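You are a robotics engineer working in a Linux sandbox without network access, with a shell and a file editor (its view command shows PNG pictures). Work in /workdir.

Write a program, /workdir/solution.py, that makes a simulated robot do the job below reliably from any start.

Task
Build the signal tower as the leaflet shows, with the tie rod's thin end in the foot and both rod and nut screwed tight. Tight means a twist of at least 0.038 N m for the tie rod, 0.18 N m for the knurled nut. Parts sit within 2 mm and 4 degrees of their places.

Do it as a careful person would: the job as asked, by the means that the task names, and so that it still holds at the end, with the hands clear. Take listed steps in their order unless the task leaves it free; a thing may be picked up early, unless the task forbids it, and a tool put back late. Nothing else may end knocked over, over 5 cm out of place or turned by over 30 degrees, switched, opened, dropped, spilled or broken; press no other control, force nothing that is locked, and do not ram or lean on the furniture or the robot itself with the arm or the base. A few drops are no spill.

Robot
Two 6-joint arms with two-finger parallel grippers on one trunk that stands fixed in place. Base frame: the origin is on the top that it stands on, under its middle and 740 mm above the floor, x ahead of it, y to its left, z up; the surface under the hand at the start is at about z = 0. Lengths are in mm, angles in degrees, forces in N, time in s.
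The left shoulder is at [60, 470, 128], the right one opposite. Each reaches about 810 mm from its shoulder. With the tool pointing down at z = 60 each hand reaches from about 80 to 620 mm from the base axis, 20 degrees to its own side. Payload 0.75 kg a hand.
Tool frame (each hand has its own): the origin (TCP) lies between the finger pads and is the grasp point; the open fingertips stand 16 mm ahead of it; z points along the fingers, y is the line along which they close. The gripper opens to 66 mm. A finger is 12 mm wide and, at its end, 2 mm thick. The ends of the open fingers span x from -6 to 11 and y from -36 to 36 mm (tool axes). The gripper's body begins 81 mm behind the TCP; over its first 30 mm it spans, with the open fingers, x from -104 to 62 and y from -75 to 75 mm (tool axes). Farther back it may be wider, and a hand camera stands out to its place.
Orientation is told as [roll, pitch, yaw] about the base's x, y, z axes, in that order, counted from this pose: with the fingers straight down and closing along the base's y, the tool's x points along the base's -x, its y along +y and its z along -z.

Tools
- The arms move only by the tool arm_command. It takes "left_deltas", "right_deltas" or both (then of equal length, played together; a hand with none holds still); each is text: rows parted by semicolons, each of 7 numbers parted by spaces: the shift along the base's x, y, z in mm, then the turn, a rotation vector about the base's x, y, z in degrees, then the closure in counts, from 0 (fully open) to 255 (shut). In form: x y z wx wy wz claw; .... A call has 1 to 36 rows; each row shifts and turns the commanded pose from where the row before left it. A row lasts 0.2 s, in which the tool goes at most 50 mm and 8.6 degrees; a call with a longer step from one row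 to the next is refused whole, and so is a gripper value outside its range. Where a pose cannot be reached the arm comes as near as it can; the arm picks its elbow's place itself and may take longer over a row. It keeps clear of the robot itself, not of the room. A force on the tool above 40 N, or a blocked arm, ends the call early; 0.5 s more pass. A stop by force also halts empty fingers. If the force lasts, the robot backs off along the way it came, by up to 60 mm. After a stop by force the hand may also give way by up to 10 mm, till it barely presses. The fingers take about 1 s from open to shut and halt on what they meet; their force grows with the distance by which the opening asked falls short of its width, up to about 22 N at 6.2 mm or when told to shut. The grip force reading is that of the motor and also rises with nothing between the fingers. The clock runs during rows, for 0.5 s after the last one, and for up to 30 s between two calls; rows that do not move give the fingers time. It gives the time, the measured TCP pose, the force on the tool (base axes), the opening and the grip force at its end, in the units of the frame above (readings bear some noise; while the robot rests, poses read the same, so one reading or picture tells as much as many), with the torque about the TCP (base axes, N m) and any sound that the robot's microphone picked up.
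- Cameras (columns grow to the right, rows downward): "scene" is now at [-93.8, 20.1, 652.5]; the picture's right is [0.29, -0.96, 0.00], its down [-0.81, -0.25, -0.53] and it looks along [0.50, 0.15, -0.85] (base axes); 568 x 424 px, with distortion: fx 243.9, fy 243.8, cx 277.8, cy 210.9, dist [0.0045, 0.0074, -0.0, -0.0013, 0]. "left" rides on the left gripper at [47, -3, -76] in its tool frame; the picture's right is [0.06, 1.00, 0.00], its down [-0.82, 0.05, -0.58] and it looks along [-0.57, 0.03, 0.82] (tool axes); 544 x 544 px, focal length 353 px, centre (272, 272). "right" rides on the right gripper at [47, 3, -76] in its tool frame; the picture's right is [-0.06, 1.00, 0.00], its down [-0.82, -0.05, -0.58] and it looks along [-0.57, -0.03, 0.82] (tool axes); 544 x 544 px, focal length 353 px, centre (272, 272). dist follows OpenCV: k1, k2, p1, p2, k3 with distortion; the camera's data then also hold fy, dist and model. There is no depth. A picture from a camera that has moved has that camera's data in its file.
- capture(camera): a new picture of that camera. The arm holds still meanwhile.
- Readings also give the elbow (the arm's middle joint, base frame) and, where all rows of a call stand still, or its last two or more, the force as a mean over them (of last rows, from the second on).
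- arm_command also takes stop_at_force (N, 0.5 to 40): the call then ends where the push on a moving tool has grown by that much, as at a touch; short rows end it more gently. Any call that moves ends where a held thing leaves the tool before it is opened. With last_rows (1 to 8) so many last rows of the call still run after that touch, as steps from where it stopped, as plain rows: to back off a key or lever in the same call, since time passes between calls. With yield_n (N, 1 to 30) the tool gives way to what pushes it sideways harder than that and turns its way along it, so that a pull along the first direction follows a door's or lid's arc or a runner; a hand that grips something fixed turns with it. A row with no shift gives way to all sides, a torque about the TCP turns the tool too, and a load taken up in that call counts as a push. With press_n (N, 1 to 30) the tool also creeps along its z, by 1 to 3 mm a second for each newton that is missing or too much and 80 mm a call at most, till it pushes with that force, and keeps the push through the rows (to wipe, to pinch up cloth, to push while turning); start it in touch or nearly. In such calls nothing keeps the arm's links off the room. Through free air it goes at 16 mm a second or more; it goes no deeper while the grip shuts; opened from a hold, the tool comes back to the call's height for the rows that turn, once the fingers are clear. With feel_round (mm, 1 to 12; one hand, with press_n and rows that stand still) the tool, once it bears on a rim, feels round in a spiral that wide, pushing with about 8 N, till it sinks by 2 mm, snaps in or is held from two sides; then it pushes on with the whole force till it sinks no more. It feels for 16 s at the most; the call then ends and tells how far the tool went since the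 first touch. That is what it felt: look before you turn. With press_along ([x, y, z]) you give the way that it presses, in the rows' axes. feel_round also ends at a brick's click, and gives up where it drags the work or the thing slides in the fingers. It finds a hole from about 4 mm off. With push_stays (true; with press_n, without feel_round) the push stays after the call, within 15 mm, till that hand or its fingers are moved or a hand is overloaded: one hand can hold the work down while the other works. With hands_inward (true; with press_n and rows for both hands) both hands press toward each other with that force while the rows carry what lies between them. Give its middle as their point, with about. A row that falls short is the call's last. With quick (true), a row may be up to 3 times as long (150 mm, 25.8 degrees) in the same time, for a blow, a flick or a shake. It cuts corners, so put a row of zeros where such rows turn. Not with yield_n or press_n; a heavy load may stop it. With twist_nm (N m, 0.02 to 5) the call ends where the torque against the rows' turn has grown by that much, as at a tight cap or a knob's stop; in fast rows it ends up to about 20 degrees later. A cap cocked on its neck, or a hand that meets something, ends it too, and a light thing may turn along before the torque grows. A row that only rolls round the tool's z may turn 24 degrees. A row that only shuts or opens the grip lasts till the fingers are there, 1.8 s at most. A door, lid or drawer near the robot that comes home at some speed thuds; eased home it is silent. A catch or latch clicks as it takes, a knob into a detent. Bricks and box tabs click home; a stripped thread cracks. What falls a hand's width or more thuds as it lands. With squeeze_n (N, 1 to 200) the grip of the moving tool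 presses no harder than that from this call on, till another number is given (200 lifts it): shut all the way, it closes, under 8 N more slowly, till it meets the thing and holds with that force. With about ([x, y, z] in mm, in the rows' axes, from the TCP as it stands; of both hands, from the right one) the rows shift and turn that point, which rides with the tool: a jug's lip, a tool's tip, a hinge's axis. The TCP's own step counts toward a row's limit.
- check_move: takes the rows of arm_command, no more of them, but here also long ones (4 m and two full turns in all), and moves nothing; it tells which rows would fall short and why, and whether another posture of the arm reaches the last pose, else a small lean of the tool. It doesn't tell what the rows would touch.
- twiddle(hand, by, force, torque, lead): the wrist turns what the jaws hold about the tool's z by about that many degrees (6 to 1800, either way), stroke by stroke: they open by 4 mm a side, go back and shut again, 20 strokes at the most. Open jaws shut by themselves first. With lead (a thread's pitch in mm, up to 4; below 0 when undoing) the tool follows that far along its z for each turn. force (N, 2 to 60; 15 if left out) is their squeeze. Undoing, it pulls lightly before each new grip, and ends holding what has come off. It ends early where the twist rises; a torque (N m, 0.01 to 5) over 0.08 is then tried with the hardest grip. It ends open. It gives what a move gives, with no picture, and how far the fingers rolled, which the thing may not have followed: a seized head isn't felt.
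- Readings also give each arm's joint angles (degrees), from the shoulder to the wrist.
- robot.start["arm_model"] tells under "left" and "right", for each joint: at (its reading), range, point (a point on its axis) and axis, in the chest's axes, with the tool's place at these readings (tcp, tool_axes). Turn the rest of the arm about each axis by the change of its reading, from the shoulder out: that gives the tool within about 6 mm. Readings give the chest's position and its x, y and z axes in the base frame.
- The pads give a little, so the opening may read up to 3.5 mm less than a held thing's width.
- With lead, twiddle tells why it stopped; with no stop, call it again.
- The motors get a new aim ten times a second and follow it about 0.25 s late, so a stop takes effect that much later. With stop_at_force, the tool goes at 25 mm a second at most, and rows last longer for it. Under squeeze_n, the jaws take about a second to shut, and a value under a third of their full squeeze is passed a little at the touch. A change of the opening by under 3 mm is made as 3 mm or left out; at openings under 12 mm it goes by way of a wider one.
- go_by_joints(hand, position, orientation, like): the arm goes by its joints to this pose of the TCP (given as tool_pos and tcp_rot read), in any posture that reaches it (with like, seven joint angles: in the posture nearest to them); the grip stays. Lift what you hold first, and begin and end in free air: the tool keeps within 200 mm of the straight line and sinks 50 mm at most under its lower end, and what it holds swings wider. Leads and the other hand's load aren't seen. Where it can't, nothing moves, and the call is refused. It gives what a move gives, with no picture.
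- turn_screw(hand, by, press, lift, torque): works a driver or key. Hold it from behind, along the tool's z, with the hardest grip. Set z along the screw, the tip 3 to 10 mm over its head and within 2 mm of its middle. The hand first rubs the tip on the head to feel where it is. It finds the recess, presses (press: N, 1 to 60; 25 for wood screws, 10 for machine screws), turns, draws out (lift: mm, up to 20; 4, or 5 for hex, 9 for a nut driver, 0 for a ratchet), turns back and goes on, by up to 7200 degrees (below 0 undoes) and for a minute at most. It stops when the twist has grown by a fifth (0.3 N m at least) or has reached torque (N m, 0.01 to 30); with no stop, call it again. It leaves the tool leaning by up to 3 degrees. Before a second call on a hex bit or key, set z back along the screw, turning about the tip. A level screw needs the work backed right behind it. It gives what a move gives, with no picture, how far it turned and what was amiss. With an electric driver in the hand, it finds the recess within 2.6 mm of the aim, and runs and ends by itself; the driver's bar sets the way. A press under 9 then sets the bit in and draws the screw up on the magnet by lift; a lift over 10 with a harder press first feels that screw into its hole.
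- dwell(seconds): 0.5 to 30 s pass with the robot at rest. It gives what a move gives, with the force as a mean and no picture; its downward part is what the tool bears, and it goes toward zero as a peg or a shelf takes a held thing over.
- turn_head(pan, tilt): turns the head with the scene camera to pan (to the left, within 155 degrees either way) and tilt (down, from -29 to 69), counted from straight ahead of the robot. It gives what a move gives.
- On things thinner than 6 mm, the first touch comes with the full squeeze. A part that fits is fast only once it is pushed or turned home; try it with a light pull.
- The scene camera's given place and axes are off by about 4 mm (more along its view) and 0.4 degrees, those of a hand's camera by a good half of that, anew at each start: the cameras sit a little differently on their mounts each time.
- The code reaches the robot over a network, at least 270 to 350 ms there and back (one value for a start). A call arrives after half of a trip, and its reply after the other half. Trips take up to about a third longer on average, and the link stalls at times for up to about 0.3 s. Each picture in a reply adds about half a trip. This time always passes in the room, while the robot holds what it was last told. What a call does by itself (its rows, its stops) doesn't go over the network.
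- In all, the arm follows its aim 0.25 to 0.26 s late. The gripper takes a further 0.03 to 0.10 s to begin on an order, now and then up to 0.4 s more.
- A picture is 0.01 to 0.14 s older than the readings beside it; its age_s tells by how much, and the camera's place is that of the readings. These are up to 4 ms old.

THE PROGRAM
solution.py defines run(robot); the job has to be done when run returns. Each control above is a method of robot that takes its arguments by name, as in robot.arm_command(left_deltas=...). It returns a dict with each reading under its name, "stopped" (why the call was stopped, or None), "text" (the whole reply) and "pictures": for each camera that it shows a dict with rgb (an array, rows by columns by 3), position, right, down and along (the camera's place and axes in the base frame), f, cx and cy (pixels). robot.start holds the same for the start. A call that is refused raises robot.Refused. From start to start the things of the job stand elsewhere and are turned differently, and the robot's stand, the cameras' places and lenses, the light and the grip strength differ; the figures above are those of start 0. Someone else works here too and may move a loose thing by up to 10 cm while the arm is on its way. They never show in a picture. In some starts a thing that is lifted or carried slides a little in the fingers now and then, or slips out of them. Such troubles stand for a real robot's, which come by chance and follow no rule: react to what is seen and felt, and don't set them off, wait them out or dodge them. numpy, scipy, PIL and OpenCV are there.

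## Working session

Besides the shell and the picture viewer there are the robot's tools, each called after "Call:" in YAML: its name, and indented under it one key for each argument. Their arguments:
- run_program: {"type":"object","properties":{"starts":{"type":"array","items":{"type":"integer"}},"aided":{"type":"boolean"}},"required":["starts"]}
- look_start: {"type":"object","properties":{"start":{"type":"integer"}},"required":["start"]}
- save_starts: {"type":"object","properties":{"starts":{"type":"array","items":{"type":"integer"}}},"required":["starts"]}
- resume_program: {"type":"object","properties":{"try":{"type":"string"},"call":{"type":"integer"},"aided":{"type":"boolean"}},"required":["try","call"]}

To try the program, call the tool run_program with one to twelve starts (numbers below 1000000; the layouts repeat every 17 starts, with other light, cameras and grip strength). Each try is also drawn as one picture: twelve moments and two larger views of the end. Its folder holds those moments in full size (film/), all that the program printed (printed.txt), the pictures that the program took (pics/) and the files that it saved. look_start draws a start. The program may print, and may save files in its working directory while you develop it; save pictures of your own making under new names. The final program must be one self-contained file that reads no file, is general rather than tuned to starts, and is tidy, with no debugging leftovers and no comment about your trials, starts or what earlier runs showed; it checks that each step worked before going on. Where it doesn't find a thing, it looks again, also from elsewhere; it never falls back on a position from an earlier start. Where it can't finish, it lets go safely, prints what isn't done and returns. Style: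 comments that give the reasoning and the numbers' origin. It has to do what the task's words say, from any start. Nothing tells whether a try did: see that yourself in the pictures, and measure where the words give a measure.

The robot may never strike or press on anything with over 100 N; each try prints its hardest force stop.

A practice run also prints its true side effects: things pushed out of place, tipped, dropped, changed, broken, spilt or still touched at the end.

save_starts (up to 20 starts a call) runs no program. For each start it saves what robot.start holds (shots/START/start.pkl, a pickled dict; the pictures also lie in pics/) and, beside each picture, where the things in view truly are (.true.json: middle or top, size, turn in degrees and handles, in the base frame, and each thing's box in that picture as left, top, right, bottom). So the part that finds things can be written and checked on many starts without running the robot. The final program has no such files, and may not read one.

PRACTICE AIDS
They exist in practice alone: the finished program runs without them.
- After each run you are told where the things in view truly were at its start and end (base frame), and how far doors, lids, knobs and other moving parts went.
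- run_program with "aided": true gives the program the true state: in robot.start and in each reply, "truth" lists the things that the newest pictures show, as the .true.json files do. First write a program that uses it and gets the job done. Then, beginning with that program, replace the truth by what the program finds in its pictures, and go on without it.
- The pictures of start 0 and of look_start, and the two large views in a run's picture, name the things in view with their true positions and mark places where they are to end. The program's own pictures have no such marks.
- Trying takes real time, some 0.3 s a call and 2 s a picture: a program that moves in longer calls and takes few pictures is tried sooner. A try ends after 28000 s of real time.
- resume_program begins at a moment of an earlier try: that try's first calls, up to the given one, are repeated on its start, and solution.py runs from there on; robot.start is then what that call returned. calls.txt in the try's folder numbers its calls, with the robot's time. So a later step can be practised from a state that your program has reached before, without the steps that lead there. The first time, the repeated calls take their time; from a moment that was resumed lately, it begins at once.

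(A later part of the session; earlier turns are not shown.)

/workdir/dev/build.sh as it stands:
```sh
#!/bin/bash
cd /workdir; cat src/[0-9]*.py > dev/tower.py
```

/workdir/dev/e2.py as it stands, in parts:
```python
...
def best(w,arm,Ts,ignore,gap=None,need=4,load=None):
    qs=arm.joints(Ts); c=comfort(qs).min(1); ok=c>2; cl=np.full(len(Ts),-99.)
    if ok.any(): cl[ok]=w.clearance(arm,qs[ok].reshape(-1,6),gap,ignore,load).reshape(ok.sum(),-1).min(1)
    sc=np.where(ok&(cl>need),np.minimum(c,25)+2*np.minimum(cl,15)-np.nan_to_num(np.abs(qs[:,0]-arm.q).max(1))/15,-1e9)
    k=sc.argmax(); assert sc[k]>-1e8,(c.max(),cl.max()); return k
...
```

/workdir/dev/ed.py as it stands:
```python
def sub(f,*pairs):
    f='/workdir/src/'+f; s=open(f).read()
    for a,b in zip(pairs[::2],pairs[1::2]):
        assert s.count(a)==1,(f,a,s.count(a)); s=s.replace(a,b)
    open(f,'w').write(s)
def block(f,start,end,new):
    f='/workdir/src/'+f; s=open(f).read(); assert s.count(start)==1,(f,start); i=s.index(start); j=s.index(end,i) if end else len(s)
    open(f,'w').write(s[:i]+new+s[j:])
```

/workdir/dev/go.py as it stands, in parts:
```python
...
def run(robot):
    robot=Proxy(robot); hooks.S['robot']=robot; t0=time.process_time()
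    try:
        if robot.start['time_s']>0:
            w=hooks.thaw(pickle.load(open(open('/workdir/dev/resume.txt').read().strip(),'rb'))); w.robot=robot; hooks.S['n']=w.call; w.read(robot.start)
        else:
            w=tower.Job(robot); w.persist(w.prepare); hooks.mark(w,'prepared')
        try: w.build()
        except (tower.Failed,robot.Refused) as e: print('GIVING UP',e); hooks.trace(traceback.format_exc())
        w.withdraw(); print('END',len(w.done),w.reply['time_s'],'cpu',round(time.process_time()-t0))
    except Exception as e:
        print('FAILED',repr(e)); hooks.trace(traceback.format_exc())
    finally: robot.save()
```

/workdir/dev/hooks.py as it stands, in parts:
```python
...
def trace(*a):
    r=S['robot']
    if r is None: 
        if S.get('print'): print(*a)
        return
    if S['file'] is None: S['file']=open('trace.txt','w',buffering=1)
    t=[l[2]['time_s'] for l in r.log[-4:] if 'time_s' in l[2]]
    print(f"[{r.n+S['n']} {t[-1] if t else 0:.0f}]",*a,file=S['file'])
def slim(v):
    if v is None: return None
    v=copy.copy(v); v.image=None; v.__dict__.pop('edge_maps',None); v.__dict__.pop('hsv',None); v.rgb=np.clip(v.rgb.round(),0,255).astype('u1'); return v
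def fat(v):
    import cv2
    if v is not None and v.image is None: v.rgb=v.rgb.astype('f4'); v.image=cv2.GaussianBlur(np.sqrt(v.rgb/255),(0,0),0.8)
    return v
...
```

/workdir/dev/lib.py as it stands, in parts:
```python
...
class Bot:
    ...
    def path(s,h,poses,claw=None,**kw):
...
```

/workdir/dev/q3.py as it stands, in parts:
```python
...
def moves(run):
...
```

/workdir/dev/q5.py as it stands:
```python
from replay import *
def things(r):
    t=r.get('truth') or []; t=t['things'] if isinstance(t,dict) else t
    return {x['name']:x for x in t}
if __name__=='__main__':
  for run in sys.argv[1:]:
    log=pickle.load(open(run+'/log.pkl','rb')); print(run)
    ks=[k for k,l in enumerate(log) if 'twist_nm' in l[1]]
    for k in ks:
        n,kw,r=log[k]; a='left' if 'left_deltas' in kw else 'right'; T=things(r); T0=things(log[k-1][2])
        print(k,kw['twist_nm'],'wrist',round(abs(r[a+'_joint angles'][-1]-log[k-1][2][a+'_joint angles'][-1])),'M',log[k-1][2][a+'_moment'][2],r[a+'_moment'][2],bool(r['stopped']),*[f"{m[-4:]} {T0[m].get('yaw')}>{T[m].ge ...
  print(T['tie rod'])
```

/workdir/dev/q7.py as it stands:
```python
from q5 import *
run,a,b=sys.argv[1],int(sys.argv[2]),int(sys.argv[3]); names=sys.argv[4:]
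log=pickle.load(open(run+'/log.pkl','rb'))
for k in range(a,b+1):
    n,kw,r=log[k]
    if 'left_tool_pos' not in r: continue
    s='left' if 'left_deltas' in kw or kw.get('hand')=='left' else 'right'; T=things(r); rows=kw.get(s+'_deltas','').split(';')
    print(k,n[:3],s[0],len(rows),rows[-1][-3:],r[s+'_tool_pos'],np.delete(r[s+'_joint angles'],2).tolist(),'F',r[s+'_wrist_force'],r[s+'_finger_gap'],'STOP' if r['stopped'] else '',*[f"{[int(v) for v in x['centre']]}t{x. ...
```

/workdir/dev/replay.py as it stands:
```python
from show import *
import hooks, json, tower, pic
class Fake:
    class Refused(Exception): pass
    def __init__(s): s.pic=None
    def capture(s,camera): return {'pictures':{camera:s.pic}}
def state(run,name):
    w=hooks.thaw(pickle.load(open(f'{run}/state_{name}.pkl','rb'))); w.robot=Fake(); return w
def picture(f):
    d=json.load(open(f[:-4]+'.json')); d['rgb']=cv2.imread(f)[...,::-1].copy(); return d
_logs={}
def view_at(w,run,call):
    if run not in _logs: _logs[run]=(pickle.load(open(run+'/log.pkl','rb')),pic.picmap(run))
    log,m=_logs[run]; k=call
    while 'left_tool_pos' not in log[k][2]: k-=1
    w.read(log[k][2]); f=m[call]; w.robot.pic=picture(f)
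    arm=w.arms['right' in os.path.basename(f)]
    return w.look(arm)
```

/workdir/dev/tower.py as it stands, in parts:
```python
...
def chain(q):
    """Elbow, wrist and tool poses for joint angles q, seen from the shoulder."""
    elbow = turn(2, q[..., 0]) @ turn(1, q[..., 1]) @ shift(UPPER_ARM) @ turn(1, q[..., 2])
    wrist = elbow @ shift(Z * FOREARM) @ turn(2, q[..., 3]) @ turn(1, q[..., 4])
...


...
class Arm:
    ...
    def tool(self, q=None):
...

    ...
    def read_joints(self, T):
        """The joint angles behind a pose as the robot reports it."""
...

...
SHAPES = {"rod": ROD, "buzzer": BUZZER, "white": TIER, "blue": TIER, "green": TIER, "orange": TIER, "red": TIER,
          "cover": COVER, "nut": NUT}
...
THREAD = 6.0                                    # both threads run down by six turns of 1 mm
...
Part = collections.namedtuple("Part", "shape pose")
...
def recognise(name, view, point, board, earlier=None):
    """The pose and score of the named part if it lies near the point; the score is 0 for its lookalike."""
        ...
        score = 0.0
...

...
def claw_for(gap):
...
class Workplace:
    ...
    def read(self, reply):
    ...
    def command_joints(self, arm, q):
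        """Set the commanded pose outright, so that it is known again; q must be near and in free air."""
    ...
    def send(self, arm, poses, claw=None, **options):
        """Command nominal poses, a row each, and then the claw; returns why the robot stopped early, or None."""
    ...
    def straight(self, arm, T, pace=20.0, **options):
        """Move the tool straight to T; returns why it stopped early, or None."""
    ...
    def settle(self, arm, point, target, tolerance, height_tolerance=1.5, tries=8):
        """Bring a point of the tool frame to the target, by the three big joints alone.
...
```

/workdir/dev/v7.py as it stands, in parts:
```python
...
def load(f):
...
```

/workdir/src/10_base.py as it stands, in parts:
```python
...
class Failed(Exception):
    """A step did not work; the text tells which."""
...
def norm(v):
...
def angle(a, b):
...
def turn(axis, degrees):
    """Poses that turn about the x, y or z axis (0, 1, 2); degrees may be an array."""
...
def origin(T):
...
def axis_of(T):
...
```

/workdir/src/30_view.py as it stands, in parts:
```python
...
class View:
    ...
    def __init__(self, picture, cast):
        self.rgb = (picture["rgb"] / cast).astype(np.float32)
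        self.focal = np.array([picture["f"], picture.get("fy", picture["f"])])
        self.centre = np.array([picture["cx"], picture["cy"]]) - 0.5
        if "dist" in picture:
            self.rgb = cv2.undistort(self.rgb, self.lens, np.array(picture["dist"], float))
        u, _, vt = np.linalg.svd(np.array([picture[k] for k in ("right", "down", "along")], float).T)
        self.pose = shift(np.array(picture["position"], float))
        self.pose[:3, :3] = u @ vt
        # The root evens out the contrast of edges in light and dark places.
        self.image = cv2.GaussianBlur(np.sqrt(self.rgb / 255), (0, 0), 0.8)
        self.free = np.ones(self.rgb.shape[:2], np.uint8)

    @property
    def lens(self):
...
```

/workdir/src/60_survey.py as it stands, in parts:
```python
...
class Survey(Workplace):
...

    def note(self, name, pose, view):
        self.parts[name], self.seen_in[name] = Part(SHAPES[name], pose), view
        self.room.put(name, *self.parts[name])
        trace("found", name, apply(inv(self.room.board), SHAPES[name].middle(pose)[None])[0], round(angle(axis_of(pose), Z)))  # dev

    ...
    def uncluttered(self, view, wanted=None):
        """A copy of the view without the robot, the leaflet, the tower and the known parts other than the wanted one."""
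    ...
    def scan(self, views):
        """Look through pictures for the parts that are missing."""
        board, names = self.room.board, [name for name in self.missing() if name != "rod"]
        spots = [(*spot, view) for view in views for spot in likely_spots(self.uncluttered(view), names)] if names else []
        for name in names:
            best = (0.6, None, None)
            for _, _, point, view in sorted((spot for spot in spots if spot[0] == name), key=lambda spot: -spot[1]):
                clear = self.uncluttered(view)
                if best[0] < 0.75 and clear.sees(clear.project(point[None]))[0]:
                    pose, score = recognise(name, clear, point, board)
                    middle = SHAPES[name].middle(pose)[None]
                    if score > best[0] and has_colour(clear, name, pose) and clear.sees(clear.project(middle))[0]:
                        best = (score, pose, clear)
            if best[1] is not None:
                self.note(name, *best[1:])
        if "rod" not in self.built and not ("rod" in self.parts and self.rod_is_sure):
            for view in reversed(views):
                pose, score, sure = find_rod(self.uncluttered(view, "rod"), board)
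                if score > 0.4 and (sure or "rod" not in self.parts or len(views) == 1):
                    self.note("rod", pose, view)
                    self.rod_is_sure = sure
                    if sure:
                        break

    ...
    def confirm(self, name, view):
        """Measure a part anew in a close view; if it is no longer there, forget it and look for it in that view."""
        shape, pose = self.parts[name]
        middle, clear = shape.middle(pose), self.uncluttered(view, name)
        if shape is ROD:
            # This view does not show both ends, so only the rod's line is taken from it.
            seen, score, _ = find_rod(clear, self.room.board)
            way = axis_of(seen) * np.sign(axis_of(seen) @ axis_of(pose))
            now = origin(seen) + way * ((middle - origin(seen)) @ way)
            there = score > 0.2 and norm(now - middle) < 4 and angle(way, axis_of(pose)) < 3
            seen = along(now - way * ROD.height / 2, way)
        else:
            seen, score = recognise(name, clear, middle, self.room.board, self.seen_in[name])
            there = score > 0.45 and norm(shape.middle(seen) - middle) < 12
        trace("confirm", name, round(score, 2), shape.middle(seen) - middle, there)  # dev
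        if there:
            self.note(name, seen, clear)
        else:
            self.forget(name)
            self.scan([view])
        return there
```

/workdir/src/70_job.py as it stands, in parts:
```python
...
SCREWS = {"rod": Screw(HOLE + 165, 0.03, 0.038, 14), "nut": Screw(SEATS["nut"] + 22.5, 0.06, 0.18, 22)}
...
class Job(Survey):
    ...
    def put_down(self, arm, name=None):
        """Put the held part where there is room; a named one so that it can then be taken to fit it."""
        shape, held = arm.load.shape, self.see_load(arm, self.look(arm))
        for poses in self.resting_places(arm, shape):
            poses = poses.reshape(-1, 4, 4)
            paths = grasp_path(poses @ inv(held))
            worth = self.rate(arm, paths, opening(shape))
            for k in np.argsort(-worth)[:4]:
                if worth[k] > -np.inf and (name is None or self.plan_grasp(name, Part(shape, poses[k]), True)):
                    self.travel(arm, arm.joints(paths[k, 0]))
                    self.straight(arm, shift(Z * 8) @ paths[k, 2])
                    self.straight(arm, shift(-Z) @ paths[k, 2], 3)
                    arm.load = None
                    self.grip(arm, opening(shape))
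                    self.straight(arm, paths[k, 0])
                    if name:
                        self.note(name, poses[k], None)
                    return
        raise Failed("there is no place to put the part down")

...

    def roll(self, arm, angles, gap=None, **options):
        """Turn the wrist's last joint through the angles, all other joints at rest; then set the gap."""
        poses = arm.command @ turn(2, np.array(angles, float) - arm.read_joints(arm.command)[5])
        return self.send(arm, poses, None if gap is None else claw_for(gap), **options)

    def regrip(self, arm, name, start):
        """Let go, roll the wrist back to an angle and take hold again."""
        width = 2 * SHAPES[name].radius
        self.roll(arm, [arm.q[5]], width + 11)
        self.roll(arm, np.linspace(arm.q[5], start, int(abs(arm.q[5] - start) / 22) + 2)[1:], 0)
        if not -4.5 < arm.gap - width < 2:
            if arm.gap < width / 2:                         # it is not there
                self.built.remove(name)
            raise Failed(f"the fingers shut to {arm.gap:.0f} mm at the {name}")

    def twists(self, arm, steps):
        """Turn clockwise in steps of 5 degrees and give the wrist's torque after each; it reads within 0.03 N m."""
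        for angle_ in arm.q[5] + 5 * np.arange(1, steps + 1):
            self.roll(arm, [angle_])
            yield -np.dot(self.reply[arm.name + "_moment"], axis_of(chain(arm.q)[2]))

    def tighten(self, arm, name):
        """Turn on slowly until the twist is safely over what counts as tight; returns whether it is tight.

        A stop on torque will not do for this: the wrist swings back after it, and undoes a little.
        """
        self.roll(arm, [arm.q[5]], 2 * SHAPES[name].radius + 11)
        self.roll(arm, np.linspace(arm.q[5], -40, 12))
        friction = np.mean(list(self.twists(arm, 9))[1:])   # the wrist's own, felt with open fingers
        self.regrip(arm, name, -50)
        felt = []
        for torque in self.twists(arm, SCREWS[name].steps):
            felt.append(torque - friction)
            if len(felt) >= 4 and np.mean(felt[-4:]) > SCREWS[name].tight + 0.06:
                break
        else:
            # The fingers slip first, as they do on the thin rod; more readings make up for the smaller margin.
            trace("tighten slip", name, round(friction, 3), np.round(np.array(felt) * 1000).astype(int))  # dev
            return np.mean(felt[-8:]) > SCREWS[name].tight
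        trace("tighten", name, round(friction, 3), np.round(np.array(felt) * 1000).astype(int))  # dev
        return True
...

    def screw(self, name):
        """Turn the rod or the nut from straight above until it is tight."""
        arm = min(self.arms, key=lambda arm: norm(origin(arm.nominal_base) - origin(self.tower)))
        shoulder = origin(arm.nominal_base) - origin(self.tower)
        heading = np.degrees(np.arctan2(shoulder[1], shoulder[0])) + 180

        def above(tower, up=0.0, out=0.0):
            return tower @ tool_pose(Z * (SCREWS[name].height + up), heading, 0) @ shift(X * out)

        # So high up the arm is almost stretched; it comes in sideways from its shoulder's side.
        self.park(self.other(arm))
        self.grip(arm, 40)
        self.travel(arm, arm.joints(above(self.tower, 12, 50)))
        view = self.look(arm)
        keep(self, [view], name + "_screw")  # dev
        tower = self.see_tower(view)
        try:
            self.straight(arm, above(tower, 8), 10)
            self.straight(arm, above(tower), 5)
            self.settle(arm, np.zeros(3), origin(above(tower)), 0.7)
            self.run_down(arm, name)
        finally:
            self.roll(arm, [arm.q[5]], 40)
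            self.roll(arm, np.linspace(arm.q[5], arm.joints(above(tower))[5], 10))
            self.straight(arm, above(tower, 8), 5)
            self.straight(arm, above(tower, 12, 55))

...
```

```bash
cd /workdir; python3 - <<'E'
import sys; sys.path.insert(0,'/workdir/dev')
from ed import *
block('70_job.py','    def roll(self','    def screw(self','''    def roll(self, arm, angles, gap=None, **options):
        """Turn the wrist's last joint through the angles, all other joints at rest; then set the gap."""
        poses = arm.command @ turn(2, np.array(angles, float) - arm.read_joints(arm.command)[5])
        return self.send(arm, poses, None if gap is None else claw_for(gap), **options)

    def roll_back(self, arm, name, start):
        """Let go of the rod or the nut and roll the wrist back to an angle."""
        self.roll(arm, [arm.q[5]], 2 * SHAPES[name].radius + 11)
        self.roll(arm, np.linspace(arm.q[5], start, int(abs(arm.q[5] - start) / 22) + 2)[1:])

    def take_hold(self, arm, name, point, tolerance=2.5):
        """Shut the fingers on the rod or the nut, with the TCP at the point."""
        if norm(origin(arm.tool()) - point) > tolerance:
            self.settle(arm, np.zeros(3), point, 0.7)
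            # Turning shakes the joints loose, so no lead may be left in their command.
            self.command_joints(arm, arm.q)
        self.roll(arm, [arm.q[5]], 0)
        if not -4.5 < arm.gap - 2 * SHAPES[name].radius < 2:
            if arm.gap < SHAPES[name].radius:               # it is not there
                self.built.remove(name)
            raise Failed(f"the fingers shut to {arm.gap:.0f} mm at the {name}")

    def twists(self, arm, steps):
        """Turn clockwise in steps of 5 degrees and give the wrist's torque after each, good to about 0.03 N m."""
        for aim in arm.q[5] + 5 * np.arange(1, steps + 1):
            self.roll(arm, [aim])
            yield -np.dot(self.reply[arm.name + "_moment"], axis_of(chain(arm.q)[2]))

    def tighten(self, arm, name, point):
        """Turn on slowly until the twist is safely over what counts as tight; returns whether it is tight.

        A stop on torque will not do for this: the wrist swings back after it and undoes a little.
        """
        self.roll_back(arm, name, -90)
        friction = np.mean(list(self.twists(arm, 12))[1:])  # the wrist's own, felt with open fingers
        self.take_hold(arm, name, point)
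        felt = []
        for torque in self.twists(arm, SCREWS[name].steps):
            felt.append(torque - friction)
            if len(felt) >= 6 and np.mean(felt[-4:]) > SCREWS[name].tight + 0.06:
                trace("tighten", name, round(friction, 3), np.round(np.array(felt) * 1000).astype(int))  # dev
                return True
        trace("tighten slip", name, round(friction, 3), np.round(np.array(felt) * 1000).astype(int))  # dev
        # The fingers slip before that, as they do on the thin rod; more readings make up for the smaller margin.
        return np.mean(felt[-8:]) > SCREWS[name].tight

    def run_down(self, arm, name, point):
        """Turn by strokes of 300 degrees until the twist rises, then tighten."""
        for stroke in range(12):
            self.roll_back(arm, name, -150)
            self.take_hold(arm, name, point, 2.5 if stroke else 0)
            stop = self.roll(arm, np.cumsum([-150, 6, 6, 12] + [23] * 12), twist_nm=SCREWS[name].seated)
            self.turned[name] += arm.q[5] + 150
            trace("stroke", name, round(self.turned[name]), arm.gap, origin(arm.tool()) - point, stop and stop[:30])  # dev
            # A stop long before the thread's end is only a rub; past its end, slipping fingers need not stop.
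            if self.turned[name] > 360 * (THREAD - 1 if stop else THREAD + 0.7) and self.tighten(arm, name, point):
                return
        raise Failed(f"the {name} did not get tight")

''')
sub('70_job.py','''            self.settle(arm, np.zeros(3), origin(above(tower)), 0.7)
            self.run_down(arm, name)
''','''            self.run_down(arm, name, origin(above(tower)))
''','''            self.straight(arm, above(tower), 5)
''','''            self.straight(arm, above(tower), 5)
            self.command_joints(arm, arm.q)
''')
E
sh dev/build.sh; python3 dev/q7.py runs/036_start45 211 216 white
```

```text
211 arm l 6 7 0 [315.8, 188.7, 23.7] [26.2, 16.8, 124.1, 62.2, 52.0, 49.4] F [0.3, -1.2, 3.2] 66.0  [325, 188, 26]t0
212 arm l 2 255 [315.9, 188.7, 23.7] [26.2, 16.8, 124.1, 62.2, 52.0, 49.4] F [-2.0, 1.0, -0.2] 47.5  [325, 188, 26]t0
213 arm l 5 255 [317.6, 189.0, 91.4] [26.3, 6.9, 121.1, 54.7, 57.7, 62.8] F [-0.5, -0.5, -2.3] 14.2 STOP [325, 174, 26]t0
214 arm l 2 0 0 [317.7, 189.2, 91.3] [26.3, 6.9, 121.1, 54.5, 57.7, 62.8] F [-0.5, 0.7, -0.1] 65.5  [325, 174, 26]t0
215 go_ l 1  [317.8, 189.0, 91.5] [26.3, 6.9, 121.1, 54.6, 57.7, 62.8] F [-0.4, 0.2, -0.6] 65.5  [325, 174, 26]t0
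216 arm l 12 8 0 [379.8, 191.7, 257.4] [31.9, -12.7, 110.2, 29.7, 43.2, 138.0] F [0.8, 0.3, -2.6] 65.5  [325, 174, 26]t0
```

Call:
run_program:
  starts: [34,36,37,38,40,43,44,47,49,50,52,58]
  aided: true

```text
start 34: the simulator could not run this start; take another

start 36: the simulator could not run this start; take another

start 37: the simulator could not run this start; take another

start 38: the simulator could not run this start; take another

start 40: the program ran to its end; ended at 1100 s after 479 calls; force stops 0; side effects: none; picture: runs/037_start40/film.png
truly, at the start (base frame, mm): buzzer middle [151.0, -256.0, 21.0], turned 173.0 degrees; white lamp tier middle [321.0, -101.0, 26.0], turned 69.0 degrees; blue lamp tier middle [372.0, 72.0, 26.0], turned 107.0 degrees; green lamp tier middle [149.0, 244.0, 21.0], turned 117.0 degrees; orange lamp tier middle [411.0, 362.0, 18.0], turned 89.0 degrees; red lamp tier middle [202.0, 143.0, 26.0], turned -54.0 degrees; tower cover middle [186.0, -147.0, 19.0], turned 35.0 degrees; tie rod middle [416.0, -158.0, 25.0], turned 0.0 degrees; knurled nut middle [302.0, -310.0, 10.0], turned -160.0 degrees; tower foot middle [265.0, 20.0, 36.0], turned -90.0 degrees; tower kit board middle [310.0, 20.0, 13.0], turned -90.0 degrees; signal tower leaflet middle [575.0, 22.0, 133.0], turned -89.0 degrees
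truly, at the end (base frame, mm): buzzer middle [265.0, 21.0, 74.0], turned 119.0 degrees; white lamp tier middle [265.0, 20.0, 100.0], turned 65.0 degrees; blue lamp tier middle [265.0, 19.0, 127.0], turned 96.0 degrees; green lamp tier middle [265.0, 20.0, 154.0], turned -163.0 degrees; orange lamp tier middle [265.0, 20.0, 181.0], turned 58.0 degrees; red lamp tier middle [264.0, 20.0, 208.0], turned -15.0 degrees; tower cover middle [264.0, 20.0, 228.0], turned -2.0 degrees; tie rod middle [265.0, 20.0, 150.0], turned -170.0 degrees; knurled nut middle [265.0, 20.0, 246.0], turned -29.0 degrees
END 9 1099.8 cpu 237

start 43: the simulator could not run this start; take another

start 44: the simulator could not run this start; take another

start 47: the simulator could not run this start; take another

start 49: the simulator could not run this start; take another

start 50: the simulator could not run this start; take another

start 52: the simulator could not run this start; take another

start 58: the simulator could not run this start; take another
```

```bash
cd /workdir; free -m; df -h /workdir /tmp | cat; du -sh runs; ls -d runs/037*; for d in runs/037*; do echo $d $(ls $d | wc -l) $(tail -1 $d/trace.txt 2>/dev/null | cut -c1-100) $(tail -1 $d/printed.txt 2>/dev/null| cut -c1-100); done; ps aux --sort=-rss | head -8 | cut -c1-200
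```

```text
               total        used        free      shared  buff/cache   available
Mem:            3984         357        3425          13         425        3626
Swap:              0           0           0
Filesystem      Size  Used Avail Use% Mounted on
/dev/vda        252G  7.5G   74G  10% /
/dev/vda        252G  7.5G   74G  10% /
5.6G	runs
runs/037_start34
runs/037_start36
runs/037_start37
runs/037_start38
runs/037_start40
runs/037_start43
runs/037_start44
runs/037_start47
runs/037_start49
runs/037_start50
runs/037_start52
runs/037_start58
runs/037_start34 7 [96 167] rod 0.89 0.88 [-0.1 -0.1 -0.7 0. -0.2 0. ] -0.0 tip [-1.3 -0.2 4.1]
runs/037_start36 5 [69 118] ==== CHECKPOINT prepared
runs/037_start37 4 [68 114] found green [-131.6 227.7 25.3] 3
runs/037_start38 5 [76 138] take rod [0.4 0.3 0.6] 6.8 [ 31.2 6.9 128. 44.5 38.6 -91.2]
runs/037_start40 39 [477 1094] ==== CHECKPOINT nut END 9 1099.8 cpu 237
runs/037_start43 5 [69 113] ==== CHECKPOINT prepared
runs/037_start44 4 [68 115] found white [113.7 9.2 26.5] 0
runs/037_start47 5 [72 119] ==== CHECKPOINT prepared
runs/037_start49 4 [68 108] found rod [ 107.4 -178.4 25. ] 90
runs/037_start50 5 [68 109] ==== CHECKPOINT prepared
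runs/037_start52 4 [70 108] found buzzer [-104.8 -316.8 26. ] 0
runs/037_start58 5 [73 133] found rod [ 106.4 -178.3 25. ] 90
USER       PID %CPU %MEM    VSZ   RSS TTY      STAT START   TIME COMMAND
root         1  0.7  0.3  66600 14048 ?        S<Ll Dec24   3:43 /process_api --firecracker-init --addr 0.0.0.0:2024 --max-ws-buffer-size 32768 --block-local-connections --log-vsock-port 5002 --contro
agent    24349 33.3  0.1   7112  4212 ?        R    07:09   0:00 ps aux --sort=-rss
agent      446  0.0  0.0   6292  3540 ?        Ss   Dec24   0:01 bash /dev/fd/3
agent    24232  0.0  0.0   6292  3532 ?        S    07:09   0:00 bash /dev/fd/3
agent    24351  0.0  0.0   7696  3396 ?        S    07:09   0:00 cut -c1-200
agent    24233  4.7  0.0   6032  3304 ?        S    07:09   0:00 bash /dev/fd/3
```

```bash
cd /workdir; grep -n "\.rgb" src/*.py | cut -c1-170; python3 - <<'E'
import sys; sys.path.insert(0,'/workdir/dev')
from ed import *
sub('30_view.py','''        self.rgb = (picture["rgb"] / cast).astype(np.float32)
''','''        self.raw, self.cast = np.ascontiguousarray(picture["rgb"], np.uint8), cast.astype(np.float32)
''','''self.rgb = cv2.undistort(self.rgb, self.lens''','''self.raw = cv2.undistort(self.raw, self.lens''',
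'''        self.free = np.ones(self.rgb.shape[:2], np.uint8)

''','''        self.free = np.ones(self.raw.shape[:2], np.uint8)

    @property
    def rgb(self):
        return self.raw / self.cast

''')
sub('60_survey.py','''                        best = (score, pose, clear)
            if best[1] is not None:
                self.note(name, *best[1:])
''','''                        best = (score, pose, view)
            if best[1] is not None:
                self.note(name, *best[1:])
''','''            seen, score = recognise(name, clear, middle, self.room.board, self.seen_in[name])
''','''            earlier = self.seen_in[name] and self.uncluttered(self.seen_in[name], name)
            seen, score = recognise(name, clear, middle, self.room.board, earlier)
''','''            self.note(name, seen, clear)
''','''            self.note(name, seen, view)
''')
E
python3 - <<'E'
import re
f='/workdir/dev/hooks.py'; s=open(f).read()
s=s.replace("; v.rgb=np.clip(v.rgb.round(),0,255).astype('u1'); return v","; return v")
s=s.replace("    if v is not None and v.image is None: v.rgb=v.rgb.astype('f4'); v.image","    if v is not None and 'rgb' in v.__dict__: v.raw=v.__dict__.pop('rgb'); v.cast=np.ones(3,'f4')\n    if v is not None and v.image is None: v.image")
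open(f,'w').write(s)
E
sh dev/build.sh; cd dev; python3 rerun.py ../runs/037_start40 1000 2>&1 | tail -12
```

```text
src/30_view.py:21:        self.rgb = (picture["rgb"] / cast).astype(np.float32)
src/30_view.py:25:            self.rgb = cv2.undistort(self.rgb, self.lens, np.array(picture["dist"], float))
src/30_view.py:30:        self.image = cv2.GaussianBlur(np.sqrt(self.rgb / 255), (0, 0), 0.8)
src/30_view.py:31:        self.free = np.ones(self.rgb.shape[:2], np.uint8)
src/30_view.py:88:        return np.percentile(self.rgb[::4, ::4, 2], 75) / 255
src/35_kit.py:65:    tones = warmth(cv2.GaussianBlur(view.rgb, (0, 0), 1.5))
src/35_kit.py:109:    tones = warmth(cv2.GaussianBlur(view.rgb, (0, 0), 1.5))
src/37_find.py:128:    rgb = cv2.GaussianBlur(view.rgb, (0, 0), 0.7)
    self.travel(arm, arm.joints(path[0]))
    ~~~~~~~~~~~^^^^^^^^^^^^^^^^^^^^^^^^^^
  File "/workdir/dev/tower.py", line 1113, in travel
    self.command_joints(arm, q)
    ~~~~~~~~~~~~~~~~~~~^^^^^^^^
  File "/workdir/dev/tower.py", line 1048, in command_joints
    self.read(self.robot.go_by_joints(hand=arm.name, position=origin(T).tolist(), orientation=rpy.tolist(), like=like.tolist()))
              ~~~~~~~~~~~~~~~~~~~~~~~^^^^^^^^^^^^^^^^^^^^^^^^^^^^^^^^^^^^^^^^^^^^^^^^^^^^^^^^^^^^^^^^^^^^^^^^^^^^^^^^^^^^^^^^^^
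  File "/workdir/dev/rerun.py", line 17, in f
    n,kw0,r=s.log[s.n]; assert n==name,(s.n,n,name); r=dict(r)
                               ^^^^^^^
AssertionError: (366, 'arm_command', 'go_by_joints')
```

```bash
cd /workdir; python3 - <<'E'
import sys; sys.path.insert(0,'/workdir/dev')
from ed import *
sub('60_survey.py','''            earlier = self.seen_in[name] and self.uncluttered(self.seen_in[name], name)
            seen, score = recognise(name, clear, middle, self.room.board, earlier)
''','''            seen, score = recognise(name, clear, middle, self.room.board, self.seen_in.pop(name))
''','''    def note(self, name, pose, view):
        self.parts[name], self.seen_in[name] = Part(SHAPES[name], pose), view
''','''    def note(self, name, pose, view=None):
        self.parts[name], self.seen_in[name] = Part(SHAPES[name], pose), view and self.uncluttered(view, name)
''')
sub('70_job.py','self.note(name, poses[k], None)','self.note(name, poses[k])')
E
sh dev/build.sh; cd dev; python3 rerun.py ../runs/037_start40 1000 2>&1 | grep -v "^  " | tail -12; grep -n "stroke\|tighten\|Trace" ../runs/037_start40/trace.txt | cut -c1-130
```

```text
1 go_by_joints rss 130 peak 153 cpu 3
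29 arm_command rss 169 peak 169 cpu 7
55 arm_command rss 185 peak 185 cpu 11
69 arm_command rss 194 peak 225 cpu 25
Traceback (most recent call last):
AssertionError: (366, 'arm_command', 'go_by_joints')
22:[116 276] stroke rod 300 7.0 [ 0.2 -0.2  0.9] None
23:[122 292] stroke rod 599 7.0 [1.1 0.5 1.7] None
24:[126 305] stroke rod 898 7.0 [-0.3  0.4  1.1] None
25:[134 325] stroke rod 1197 7.0 [0.4 0.  1.1] None
26:[138 338] stroke rod 1497 7.0 [ 0.3 -0.2  1.4] None
27:[142 350] stroke rod 1796 7.0 [ 0.7 -0.2  0.4] None
28:[146 363] stroke rod 2096 7.0 [-0.2  0.3 -1.3] None
29:[150 375] stroke rod 2395 7.0 [0.5 0.1 1.3] None
30:[154 387] stroke rod 2694 7.0 [ 0.6 -0.1  0.7] None
31:[183 430] tighten slip rod 0.048 [110  64  40  19   2  64  51 104  48  53  47  53  47  53]
143:[399 932] stroke nut 299 24.4 [ 0.6  0.1 -0.1] None
144:[403 945] stroke nut 599 24.1 [ 0.1 -0.  -0.9] None
145:[407 958] stroke nut 898 24.1 [ 0.  -0.4 -1.8] None
146:[415 976] stroke nut 1198 24.1 [ 0.4  0.1 -0.1] None
147:[426 1000] stroke nut 1497 24.1 [-0.2  0.   0.2] None
148:[430 1012] stroke nut 1797 24.1 [ 0.   0.4 -1.9] None
149:[434 1024] stroke nut 2096 24.4 [-0.6  0.4 -0.3] None
150:[442 1042] stroke nut 2152 24.4 [1.2 0.5 4.1] stopped in row 6 (left hand): 
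151:[473 1086] tighten nut 0.037 [132 171 159 139 176 207 255 232 282]
```

```bash
cd /workdir; cat > dev/audit.py <<'E'
from q5 import *
import glob,re
ZS={'buzzer':74,'white':100,'blue':127,'green':154,'orange':181,'red':208,'cover':228,'rod':150,'nut':246}
def short(m): return next((k for k in ('buzzer','white','blue','green','orange','cover','rod','nut','foot','red') if k in m.split() ),None)
for run in sorted(sum((glob.glob('runs/'+a+'*') for a in sys.argv[1:]),[])):
    try: log=pickle.load(open(run+'/log.pkl','rb'))
    except Exception: print(run,'no log'); continue
    tot={'rod':0,'nut':0}; last={}; grip=0; moves=[]; pos={}
    for k,(n,kw,r) in enumerate(log):
        if 'left_tool_pos' not in r: continue
        grip=max(grip,r['left_gripper_force'],r['right_gripper_force']); T={short(m):x for m,x in things(r).items()}
        for m,x in T.items():
            if m is None: continue
            c=np.array(x['centre'])
            if m in pos and norm(c-pos[m])>6 and c[2]<45 and pos[m][2]<45 and min(norm(c-r[a+'_tool_pos']) for a in ('left','right'))>45: moves.append((k,m,round(norm(c-pos[m]))))
            pos[m]=c
        for m,base,z in (('rod','foot',140),('nut','rod',240)):
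            if m in T and base in T and z<T[m]['centre'][2]<z+18 and T[m]['tilt']<3 and norm(np.array(T[m]['centre'][:2])-T[base]['centre'][:2])<3:
                y=T[m]['yaw']-T[base]['yaw']
                if m in last: d=(last[m]-y+30)%360-30; tot[m]+=d
                last[m]=y
    tr=open(run+'/trace.txt').read()
    print(run[5:],'grip',round(grip),{k:round(v) for k,v in tot.items()},'moved',moves[:4],'foot',T['foot']['yaw'] if 'foot' in T else None,[ (a,b,int(np.mean(np.array(c.split(),int)[-(8 if a else 4):])),len(c.split())) for a,b,c in re.findall(r'tighten( slip)? \w+ (\S+) \[([^\]]*)\]',tr)])
E
python3 dev/audit.py 036 037_start40
```

```text
036_start39 grip 34 {'rod': 2159, 'nut': 2263} moved [] foot -95.0 [('', '0.039', 100, 6), ('', '0.044', 253, 16)]
036_start45 grip 34 {'rod': 2160, 'nut': 2207} moved [(213, 'white', 14), (322, 'orange', 91)] foot None [(' slip', '0.064', 75, 14), ('', '0.08', 241, 13)]
037_start40 grip 34 {'rod': 2160, 'nut': 2190} moved [] foot None [(' slip', '0.048', 57, 14), ('', '0.037', 244, 9)]
```

Call:
run_program:
  starts: [34,36,37,38,43,44,47,49]
  aided: true

```text
start 34: the program ran to its end; ended at 2627 s after 1444 calls; force stops 0; side effects: none; picture: runs/038_start34/film.png
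truly, at the start (base frame, mm): buzzer middle [192.0, -181.0, 26.0], turned 104.0 degrees; white lamp tier middle [387.0, 143.0, 26.0], turned 0.0 degrees; blue lamp tier middle [276.0, -146.0, 26.0], turned -109.0 degrees; green lamp tier middle [147.0, 282.0, 26.0], turned 152.0 degrees; orange lamp tier middle [321.0, 271.0, 26.0], turned -134.0 degrees; red lamp tier middle [124.0, 196.0, 26.0], turned 111.0 degrees; tower cover middle [158.0, -103.0, 19.0], turned -56.0 degrees; tie rod middle [366.0, -158.0, 25.0], turned 0.0 degrees; knurled nut middle [326.0, -223.0, 17.0], turned 97.0 degrees; tower foot middle [215.0, 20.0, 36.0], turned -90.0 degrees; tower kit board middle [260.0, 20.0, 13.0], turned -90.0 degrees; signal tower leaflet middle [527.0, 17.0, 133.0], turned -90.0 degrees
truly, at the end (base frame, mm): buzzer middle [221.0, 16.0, 74.0], turned 84.0 degrees; white lamp tier middle [221.0, 17.0, 100.0], turned -47.0 degrees; blue lamp tier middle [221.0, 17.0, 127.0], turned -99.0 degrees; green lamp tier middle [221.0, 17.0, 154.0], turned -165.0 degrees; orange lamp tier middle [221.0, 17.0, 181.0], turned -147.0 degrees; red lamp tier middle [221.0, 17.0, 208.0], turned 165.0 degrees; tower cover middle [221.0, 17.0, 228.0], turned -99.0 degrees; knurled nut middle [221.0, 17.0, 246.0], turned 93.0 degrees
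Trying again: the red did not go down the rod.
Trying again: the fingers shut to 0 mm at the nut.
Trying again: the nut was not found.
Trying again: the nut was not found.
Trying again: the nut was not found.
Trying again: the nut was not found.
Trying again: the nut was not found.
Trying again: the nut was not found.
GIVING UP the nut was not found
END 8 2626.6 cpu 164

start 36: the program ran to its end; ended at 889 s after 448 calls; force stops 0; side effects: none; picture: runs/038_start36/film.png
truly, at the start (base frame, mm): buzzer middle [88.0, -304.0, 26.0], turned 50.0 degrees; white lamp tier middle [295.0, 99.0, 26.0], turned 57.0 degrees; blue lamp tier middle [243.0, -147.0, 26.0], turned 149.0 degrees; green lamp tier middle [111.0, 146.0, 26.0], turned 12.0 degrees; orange lamp tier middle [247.0, 197.0, 26.0], turned 178.0 degrees; red lamp tier middle [113.0, 287.0, 26.0], turned 101.0 degrees; tower cover middle [107.0, -167.0, 19.0], turned -143.0 degrees; tie rod middle [316.0, -208.0, 25.0], turned 0.0 degrees; knurled nut middle [170.0, 62.0, 17.0], turned 166.0 degrees; signal tower leaflet middle [475.0, -30.0, 133.0], turned -90.0 degrees; tower kit board middle [210.0, -30.0, 13.0], turned -90.0 degrees; tower foot middle [165.0, -30.0, 36.0], turned -90.0 degrees
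truly, at the end (base frame, mm): buzzer middle [165.0, -30.0, 74.0], turned -70.0 degrees; white lamp tier middle [166.0, -30.0, 100.0], turned 97.0 degrees; blue lamp tier middle [166.0, -30.0, 127.0], turned 139.0 degrees; green lamp tier middle [165.0, -30.0, 154.0], turned 36.0 degrees; orange lamp tier middle [165.0, -30.0, 181.0], turned -168.0 degrees; red lamp tier middle [165.0, -30.0, 208.0], turned -171.0 degrees; tower cover middle [165.0, -30.0, 228.0], turned -179.0 degrees; knurled nut middle [165.0, -30.0, 246.0], turned 148.0 degrees
END 9 888.8 cpu 77

start 37: the program ran to its end; ended at 2568 s after 1274 calls; force stops 0; side effects: none; picture: runs/038_start37/film.png
truly, at the start (base frame, mm): buzzer middle [193.0, -395.0, 26.0], turned 164.0 degrees; white lamp tier middle [391.0, -32.0, 26.0], turned 124.0 degrees; blue lamp tier middle [326.0, -291.0, 26.0], turned -112.0 degrees; green lamp tier middle [179.0, 148.0, 26.0], turned 135.0 degrees; orange lamp tier middle [342.0, 261.0, 21.0], turned 94.0 degrees; red lamp tier middle [240.0, 70.0, 26.0], turned -90.0 degrees; tower cover middle [173.0, 36.0, 19.0], turned 6.0 degrees; tie rod middle [416.0, -258.0, 25.0], turned 0.0 degrees; knurled nut middle [293.0, -363.0, 17.0], turned 147.0 degrees; tower foot middle [265.0, -80.0, 36.0], turned -90.0 degrees; tower kit board middle [310.0, -80.0, 13.0], turned -90.0 degrees; signal tower leaflet middle [577.0, -79.0, 133.0], turned -91.0 degrees
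truly, at the end (base frame, mm): buzzer middle [260.0, -64.0, 74.0], turned 53.0 degrees; white lamp tier middle [260.0, -64.0, 100.0], turned 119.0 degrees; blue lamp tier middle [259.0, -65.0, 127.0], turned -153.0 degrees; green lamp tier middle [260.0, -65.0, 154.0], turned 144.0 degrees; orange lamp tier middle [260.0, -65.0, 181.0], turned -72.0 degrees; red lamp tier middle [260.0, -65.0, 208.0], turned -170.0 degrees; tower cover middle [260.0, -65.0, 228.0], turned 60.0 degrees; knurled nut middle [260.0, -64.0, 246.0], turned 34.0 degrees; tower kit board middle [310.0, -80.0, 13.0], turned -90.0 degrees; tower foot middle [260.0, -64.0, 36.0], turned -116.0 degrees
Trying again: the fingers shut to 0 mm at the nut.
Trying again: no free way for the right arm.
Trying again: the nut was not found.
Trying again: the nut was not found.
Trying again: the nut was not found.
Trying again: the nut was not found.
Trying again: the nut was not found.
GIVING UP the nut was not found
END 8 2568.3 cpu 184

start 38: the program ran to its end; ended at 2184 s after 1121 calls; force stops 0; side effects: none; picture: runs/038_start38/film.png
truly, at the start (base frame, mm): buzzer middle [137.0, -294.0, 26.0], turned 81.0 degrees; white lamp tier middle [274.0, 14.0, 26.0], turned -7.0 degrees; blue lamp tier middle [215.0, -141.0, 26.0], turned 38.0 degrees; green lamp tier middle [57.0, 253.0, 22.0], turned -152.0 degrees; orange lamp tier middle [272.0, 242.0, 26.0], turned 159.0 degrees; red lamp tier middle [55.0, 133.0, 22.0], turned -98.0 degrees; tower cover middle [124.0, -198.0, 19.0], turned 15.0 degrees; tie rod middle [316.0, -208.0, 25.0], turned 0.0 degrees; knurled nut middle [201.0, -322.0, 17.0], turned 51.0 degrees
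truly, at the end (base frame, mm): buzzer middle [174.0, -40.0, 74.0], turned 138.0 degrees; white lamp tier middle [174.0, -40.0, 100.0], turned -44.0 degrees; blue lamp tier middle [174.0, -40.0, 127.0], turned -14.0 degrees; green lamp tier middle [174.0, -40.0, 154.0], turned -124.0 degrees; orange lamp tier middle [174.0, -40.0, 181.0], turned 142.0 degrees; red lamp tier middle [174.0, -40.0, 208.0], turned -66.0 degrees; tower cover middle [174.0, -39.0, 228.0], turned -62.0 degrees; knurled nut middle [174.0, -39.0, 246.0], turned -144.0 degrees
Trying again: the nut did not go down the rod.
Trying again: the fingers shut to 0 mm at the nut.
Trying again: the nut was not found.
Trying again: the nut was not found.
Trying again: the nut was not found.
Trying again: the nut was not found.
Trying again: the nut was not found.
GIVING UP the nut was not found
END 8 2183.5 cpu 144

start 43: the program ran to its end; ended at 2338 s after 1286 calls; force stops 0; side effects: none; picture: runs/038_start43/film.png
truly, at the start (base frame, mm): buzzer middle [146.0, -269.0, 26.0], turned 78.0 degrees; white lamp tier middle [274.0, 0.0, 26.0], turned -140.0 degrees; blue lamp tier middle [299.0, 94.0, 26.0], turned 52.0 degrees; green lamp tier middle [107.0, 308.0, 26.0], turned 74.0 degrees; orange lamp tier middle [301.0, 337.0, 26.0], turned 76.0 degrees; red lamp tier middle [93.0, 143.0, 26.0], turned 68.0 degrees; tower cover middle [98.0, -88.0, 19.0], turned 35.0 degrees; tie rod middle [316.0, -158.0, 25.0], turned 0.0 degrees; knurled nut middle [255.0, -261.0, 17.0], turned -27.0 degrees; signal tower leaflet middle [475.0, 38.0, 133.0], turned -91.0 degrees; tower kit board middle [210.0, 20.0, 13.0], turned -90.0 degrees; tower foot middle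 [165.0, 20.0, 36.0], turned -90.0 degrees
truly, at the end (base frame, mm): buzzer middle [169.0, 7.0, 74.0], turned 29.0 degrees; white lamp tier middle [169.0, 7.0, 100.0], turned -148.0 degrees; blue lamp tier middle [169.0, 7.0, 127.0], turned 19.0 degrees; green lamp tier middle [168.0, 7.0, 154.0], turned 136.0 degrees; orange lamp tier middle [168.0, 7.0, 181.0], turned 73.0 degrees; red lamp tier middle [168.0, 8.0, 208.0], turned 103.0 degrees; tower cover middle [169.0, 7.0, 228.0], turned -19.0 degrees; knurled nut middle [169.0, 7.0, 246.0], turned -121.0 degrees
Trying again: the nut did not go down the rod.
Trying again: the fingers shut to 0 mm at the nut.
Trying again: the nut was not found.
Trying again: the nut was not found.
Trying again: the nut was not found.
Trying again: the nut was not found.
Trying again: the nut was not found.
GIVING UP the nut was not found
END 8 2337.5 cpu 141

start 44: the program ran to its end; ended at 2582 s after 1420 calls; force stops 0; side effects: none; picture: runs/038_start44/film.png
truly, at the start (base frame, mm): buzzer middle [55.0, -220.0, 22.0], turned 26.0 degrees; white lamp tier middle [324.0, 30.0, 26.0], turned -46.0 degrees; blue lamp tier middle [264.0, -75.0, 26.0], turned 101.0 degrees; green lamp tier middle [53.0, 136.0, 21.0], turned -146.0 degrees; orange lamp tier middle [289.0, 333.0, 26.0], turned -77.0 degrees; red lamp tier middle [15.0, 227.0, 17.0], turned -113.0 degrees; tower cover middle [75.0, -103.0, 19.0], turned -23.0 degrees; tie rod middle [316.0, -158.0, 25.0], turned 0.0 degrees; knurled nut middle [234.0, -331.0, 8.0], turned 75.0 degrees; tower kit board middle [210.0, 20.0, 13.0], turned -90.0 degrees; signal tower leaflet middle [473.0, -31.0, 133.0], turned -90.0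 degrees; tower foot middle [165.0, 20.0, 36.0], turned -90.0 degrees
truly, at the end (base frame, mm): buzzer middle [178.0, 22.0, 74.0], turned -145.0 degrees; white lamp tier middle [178.0, 22.0, 100.0], turned -161.0 degrees; blue lamp tier middle [178.0, 23.0, 127.0], turned -19.0 degrees; green lamp tier middle [177.0, 23.0, 154.0], turned 169.0 degrees; orange lamp tier middle [178.0, 23.0, 181.0], turned -178.0 degrees; red lamp tier middle [178.0, 23.0, 208.0], turned -138.0 degrees; tower cover middle [178.0, 23.0, 228.0], turned -179.0 degrees; knurled nut middle [178.0, 22.0, 246.0], turned 91.0 degrees
Trying again: the nut did not get tight.
Trying again: the fingers shut to 0 mm at the nut.
Trying again: the nut was not found.
Trying again: the nut was not found.
Trying again: the nut was not found.
Trying again: the nut was not found.
Trying again: the nut was not found.
GIVING UP the nut was not found
END 8 2581.7 cpu 145

start 47: the program ran to its end; ended at 2378 s after 1232 calls; force stops 0; side effects: none; picture: runs/038_start47/film.png
truly, at the start (base frame, mm): buzzer middle [230.0, -215.0, 26.0], turned 27.0 degrees; white lamp tier middle [378.0, 37.0, 26.0], turned -14.0 degrees; blue lamp tier middle [397.0, 161.0, 26.0], turned -101.0 degrees; green lamp tier middle [214.0, 352.0, 26.0], turned -52.0 degrees; orange lamp tier middle [416.0, 345.0, 26.0], turned -49.0 degrees; red lamp tier middle [197.0, 246.0, 26.0], turned -105.0 degrees; tower cover middle [178.0, -83.0, 19.0], turned -103.0 degrees; tie rod middle [416.0, -108.0, 25.0], turned 0.0 degrees; knurled nut middle [296.0, -226.0, 17.0], turned 116.0 degrees; tower foot middle [265.0, 70.0, 36.0], turned -90.0 degrees; tower kit board middle [310.0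, 70.0, 13.0], turned -90.0 degrees; signal tower leaflet middle [572.0, 77.0, 133.0], turned -91.0 degrees
truly, at the end (base frame, mm): buzzer middle [276.0, 68.0, 74.0], turned -152.0 degrees; white lamp tier middle [276.0, 67.0, 100.0], turned -148.0 degrees; blue lamp tier middle [275.0, 68.0, 127.0], turned 95.0 degrees; green lamp tier middle [276.0, 68.0, 154.0], turned -89.0 degrees; orange lamp tier middle [275.0, 68.0, 181.0], turned 145.0 degrees; red lamp tier middle [275.0, 68.0, 208.0], turned 170.0 degrees; tower cover middle [276.0, 68.0, 228.0], turned 92.0 degrees; tie rod middle [276.0, 68.0, 150.0], turned 42.0 degrees; knurled nut middle [276.0, 68.0, 246.0], turned 149.0 degrees; tower foot middle [276.0, 67.0, 36.0], turned 130.0 degrees; tower kit board middle [310.0, 70.0, 13.0], turned -90.0 degrees; signal tower leaflet middle [572.0, 77.0, 133.0], turned -91.0 degrees
Trying again: the nut did not go down the rod.
Trying again: the fingers shut to 0 mm at the nut.
Trying again: the nut was not found.
Trying again: the nut was not found.
Trying again: the nut was not found.
Trying again: the nut was not found.
Trying again: the nut was not found.
GIVING UP the nut was not found
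END 8 2378.0 cpu 161

start 49: the program ran to its end; ended at 2422 s after 1248 calls; force stops 0; side effects: none; picture: runs/038_start49/film.png
truly, at the start (base frame, mm): buzzer middle [216.0, -331.0, 26.0], turned 19.0 degrees; white lamp tier middle [362.0, 111.0, 26.0], turned -166.0 degrees; blue lamp tier middle [408.0, -40.0, 26.0], turned 7.0 degrees; green lamp tier middle [93.0, 150.0, 17.0], turned 28.0 degrees; orange lamp tier middle [253.0, 250.0, 26.0], turned -115.0 degrees; red lamp tier middle [198.0, 92.0, 26.0], turned 87.0 degrees; tower cover middle [67.0, -167.0, 10.0], turned 158.0 degrees; tie rod middle [416.0, -208.0, 25.0], turned 0.0 degrees; knurled nut middle [274.0, -261.0, 17.0], turned 84.0 degrees
truly, at the end (base frame, mm): buzzer middle [281.0, -33.0, 74.0], turned 133.0 degrees; white lamp tier middle [281.0, -33.0, 100.0], turned 153.0 degrees; blue lamp tier middle [281.0, -33.0, 127.0], turned -42.0 degrees; green lamp tier middle [281.0, -33.0, 154.0], turned 28.0 degrees; orange lamp tier middle [281.0, -33.0, 181.0], turned -95.0 degrees; red lamp tier middle [281.0, -33.0, 208.0], turned 92.0 degrees; tower cover middle [281.0, -33.0, 228.0], turned 148.0 degrees; knurled nut middle [281.0, -32.0, 246.0], turned 27.0 degrees
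Trying again: the fingers shut to 0 mm at the nut.
Trying again: the nut was not found.
Trying again: the nut was not found.
Trying again: the nut was not found.
Trying again: the nut was not found.
Trying again: the nut was not found.
Trying again: the nut was not found.
GIVING UP the nut was not found
END 8 2421.8 cpu 162
```

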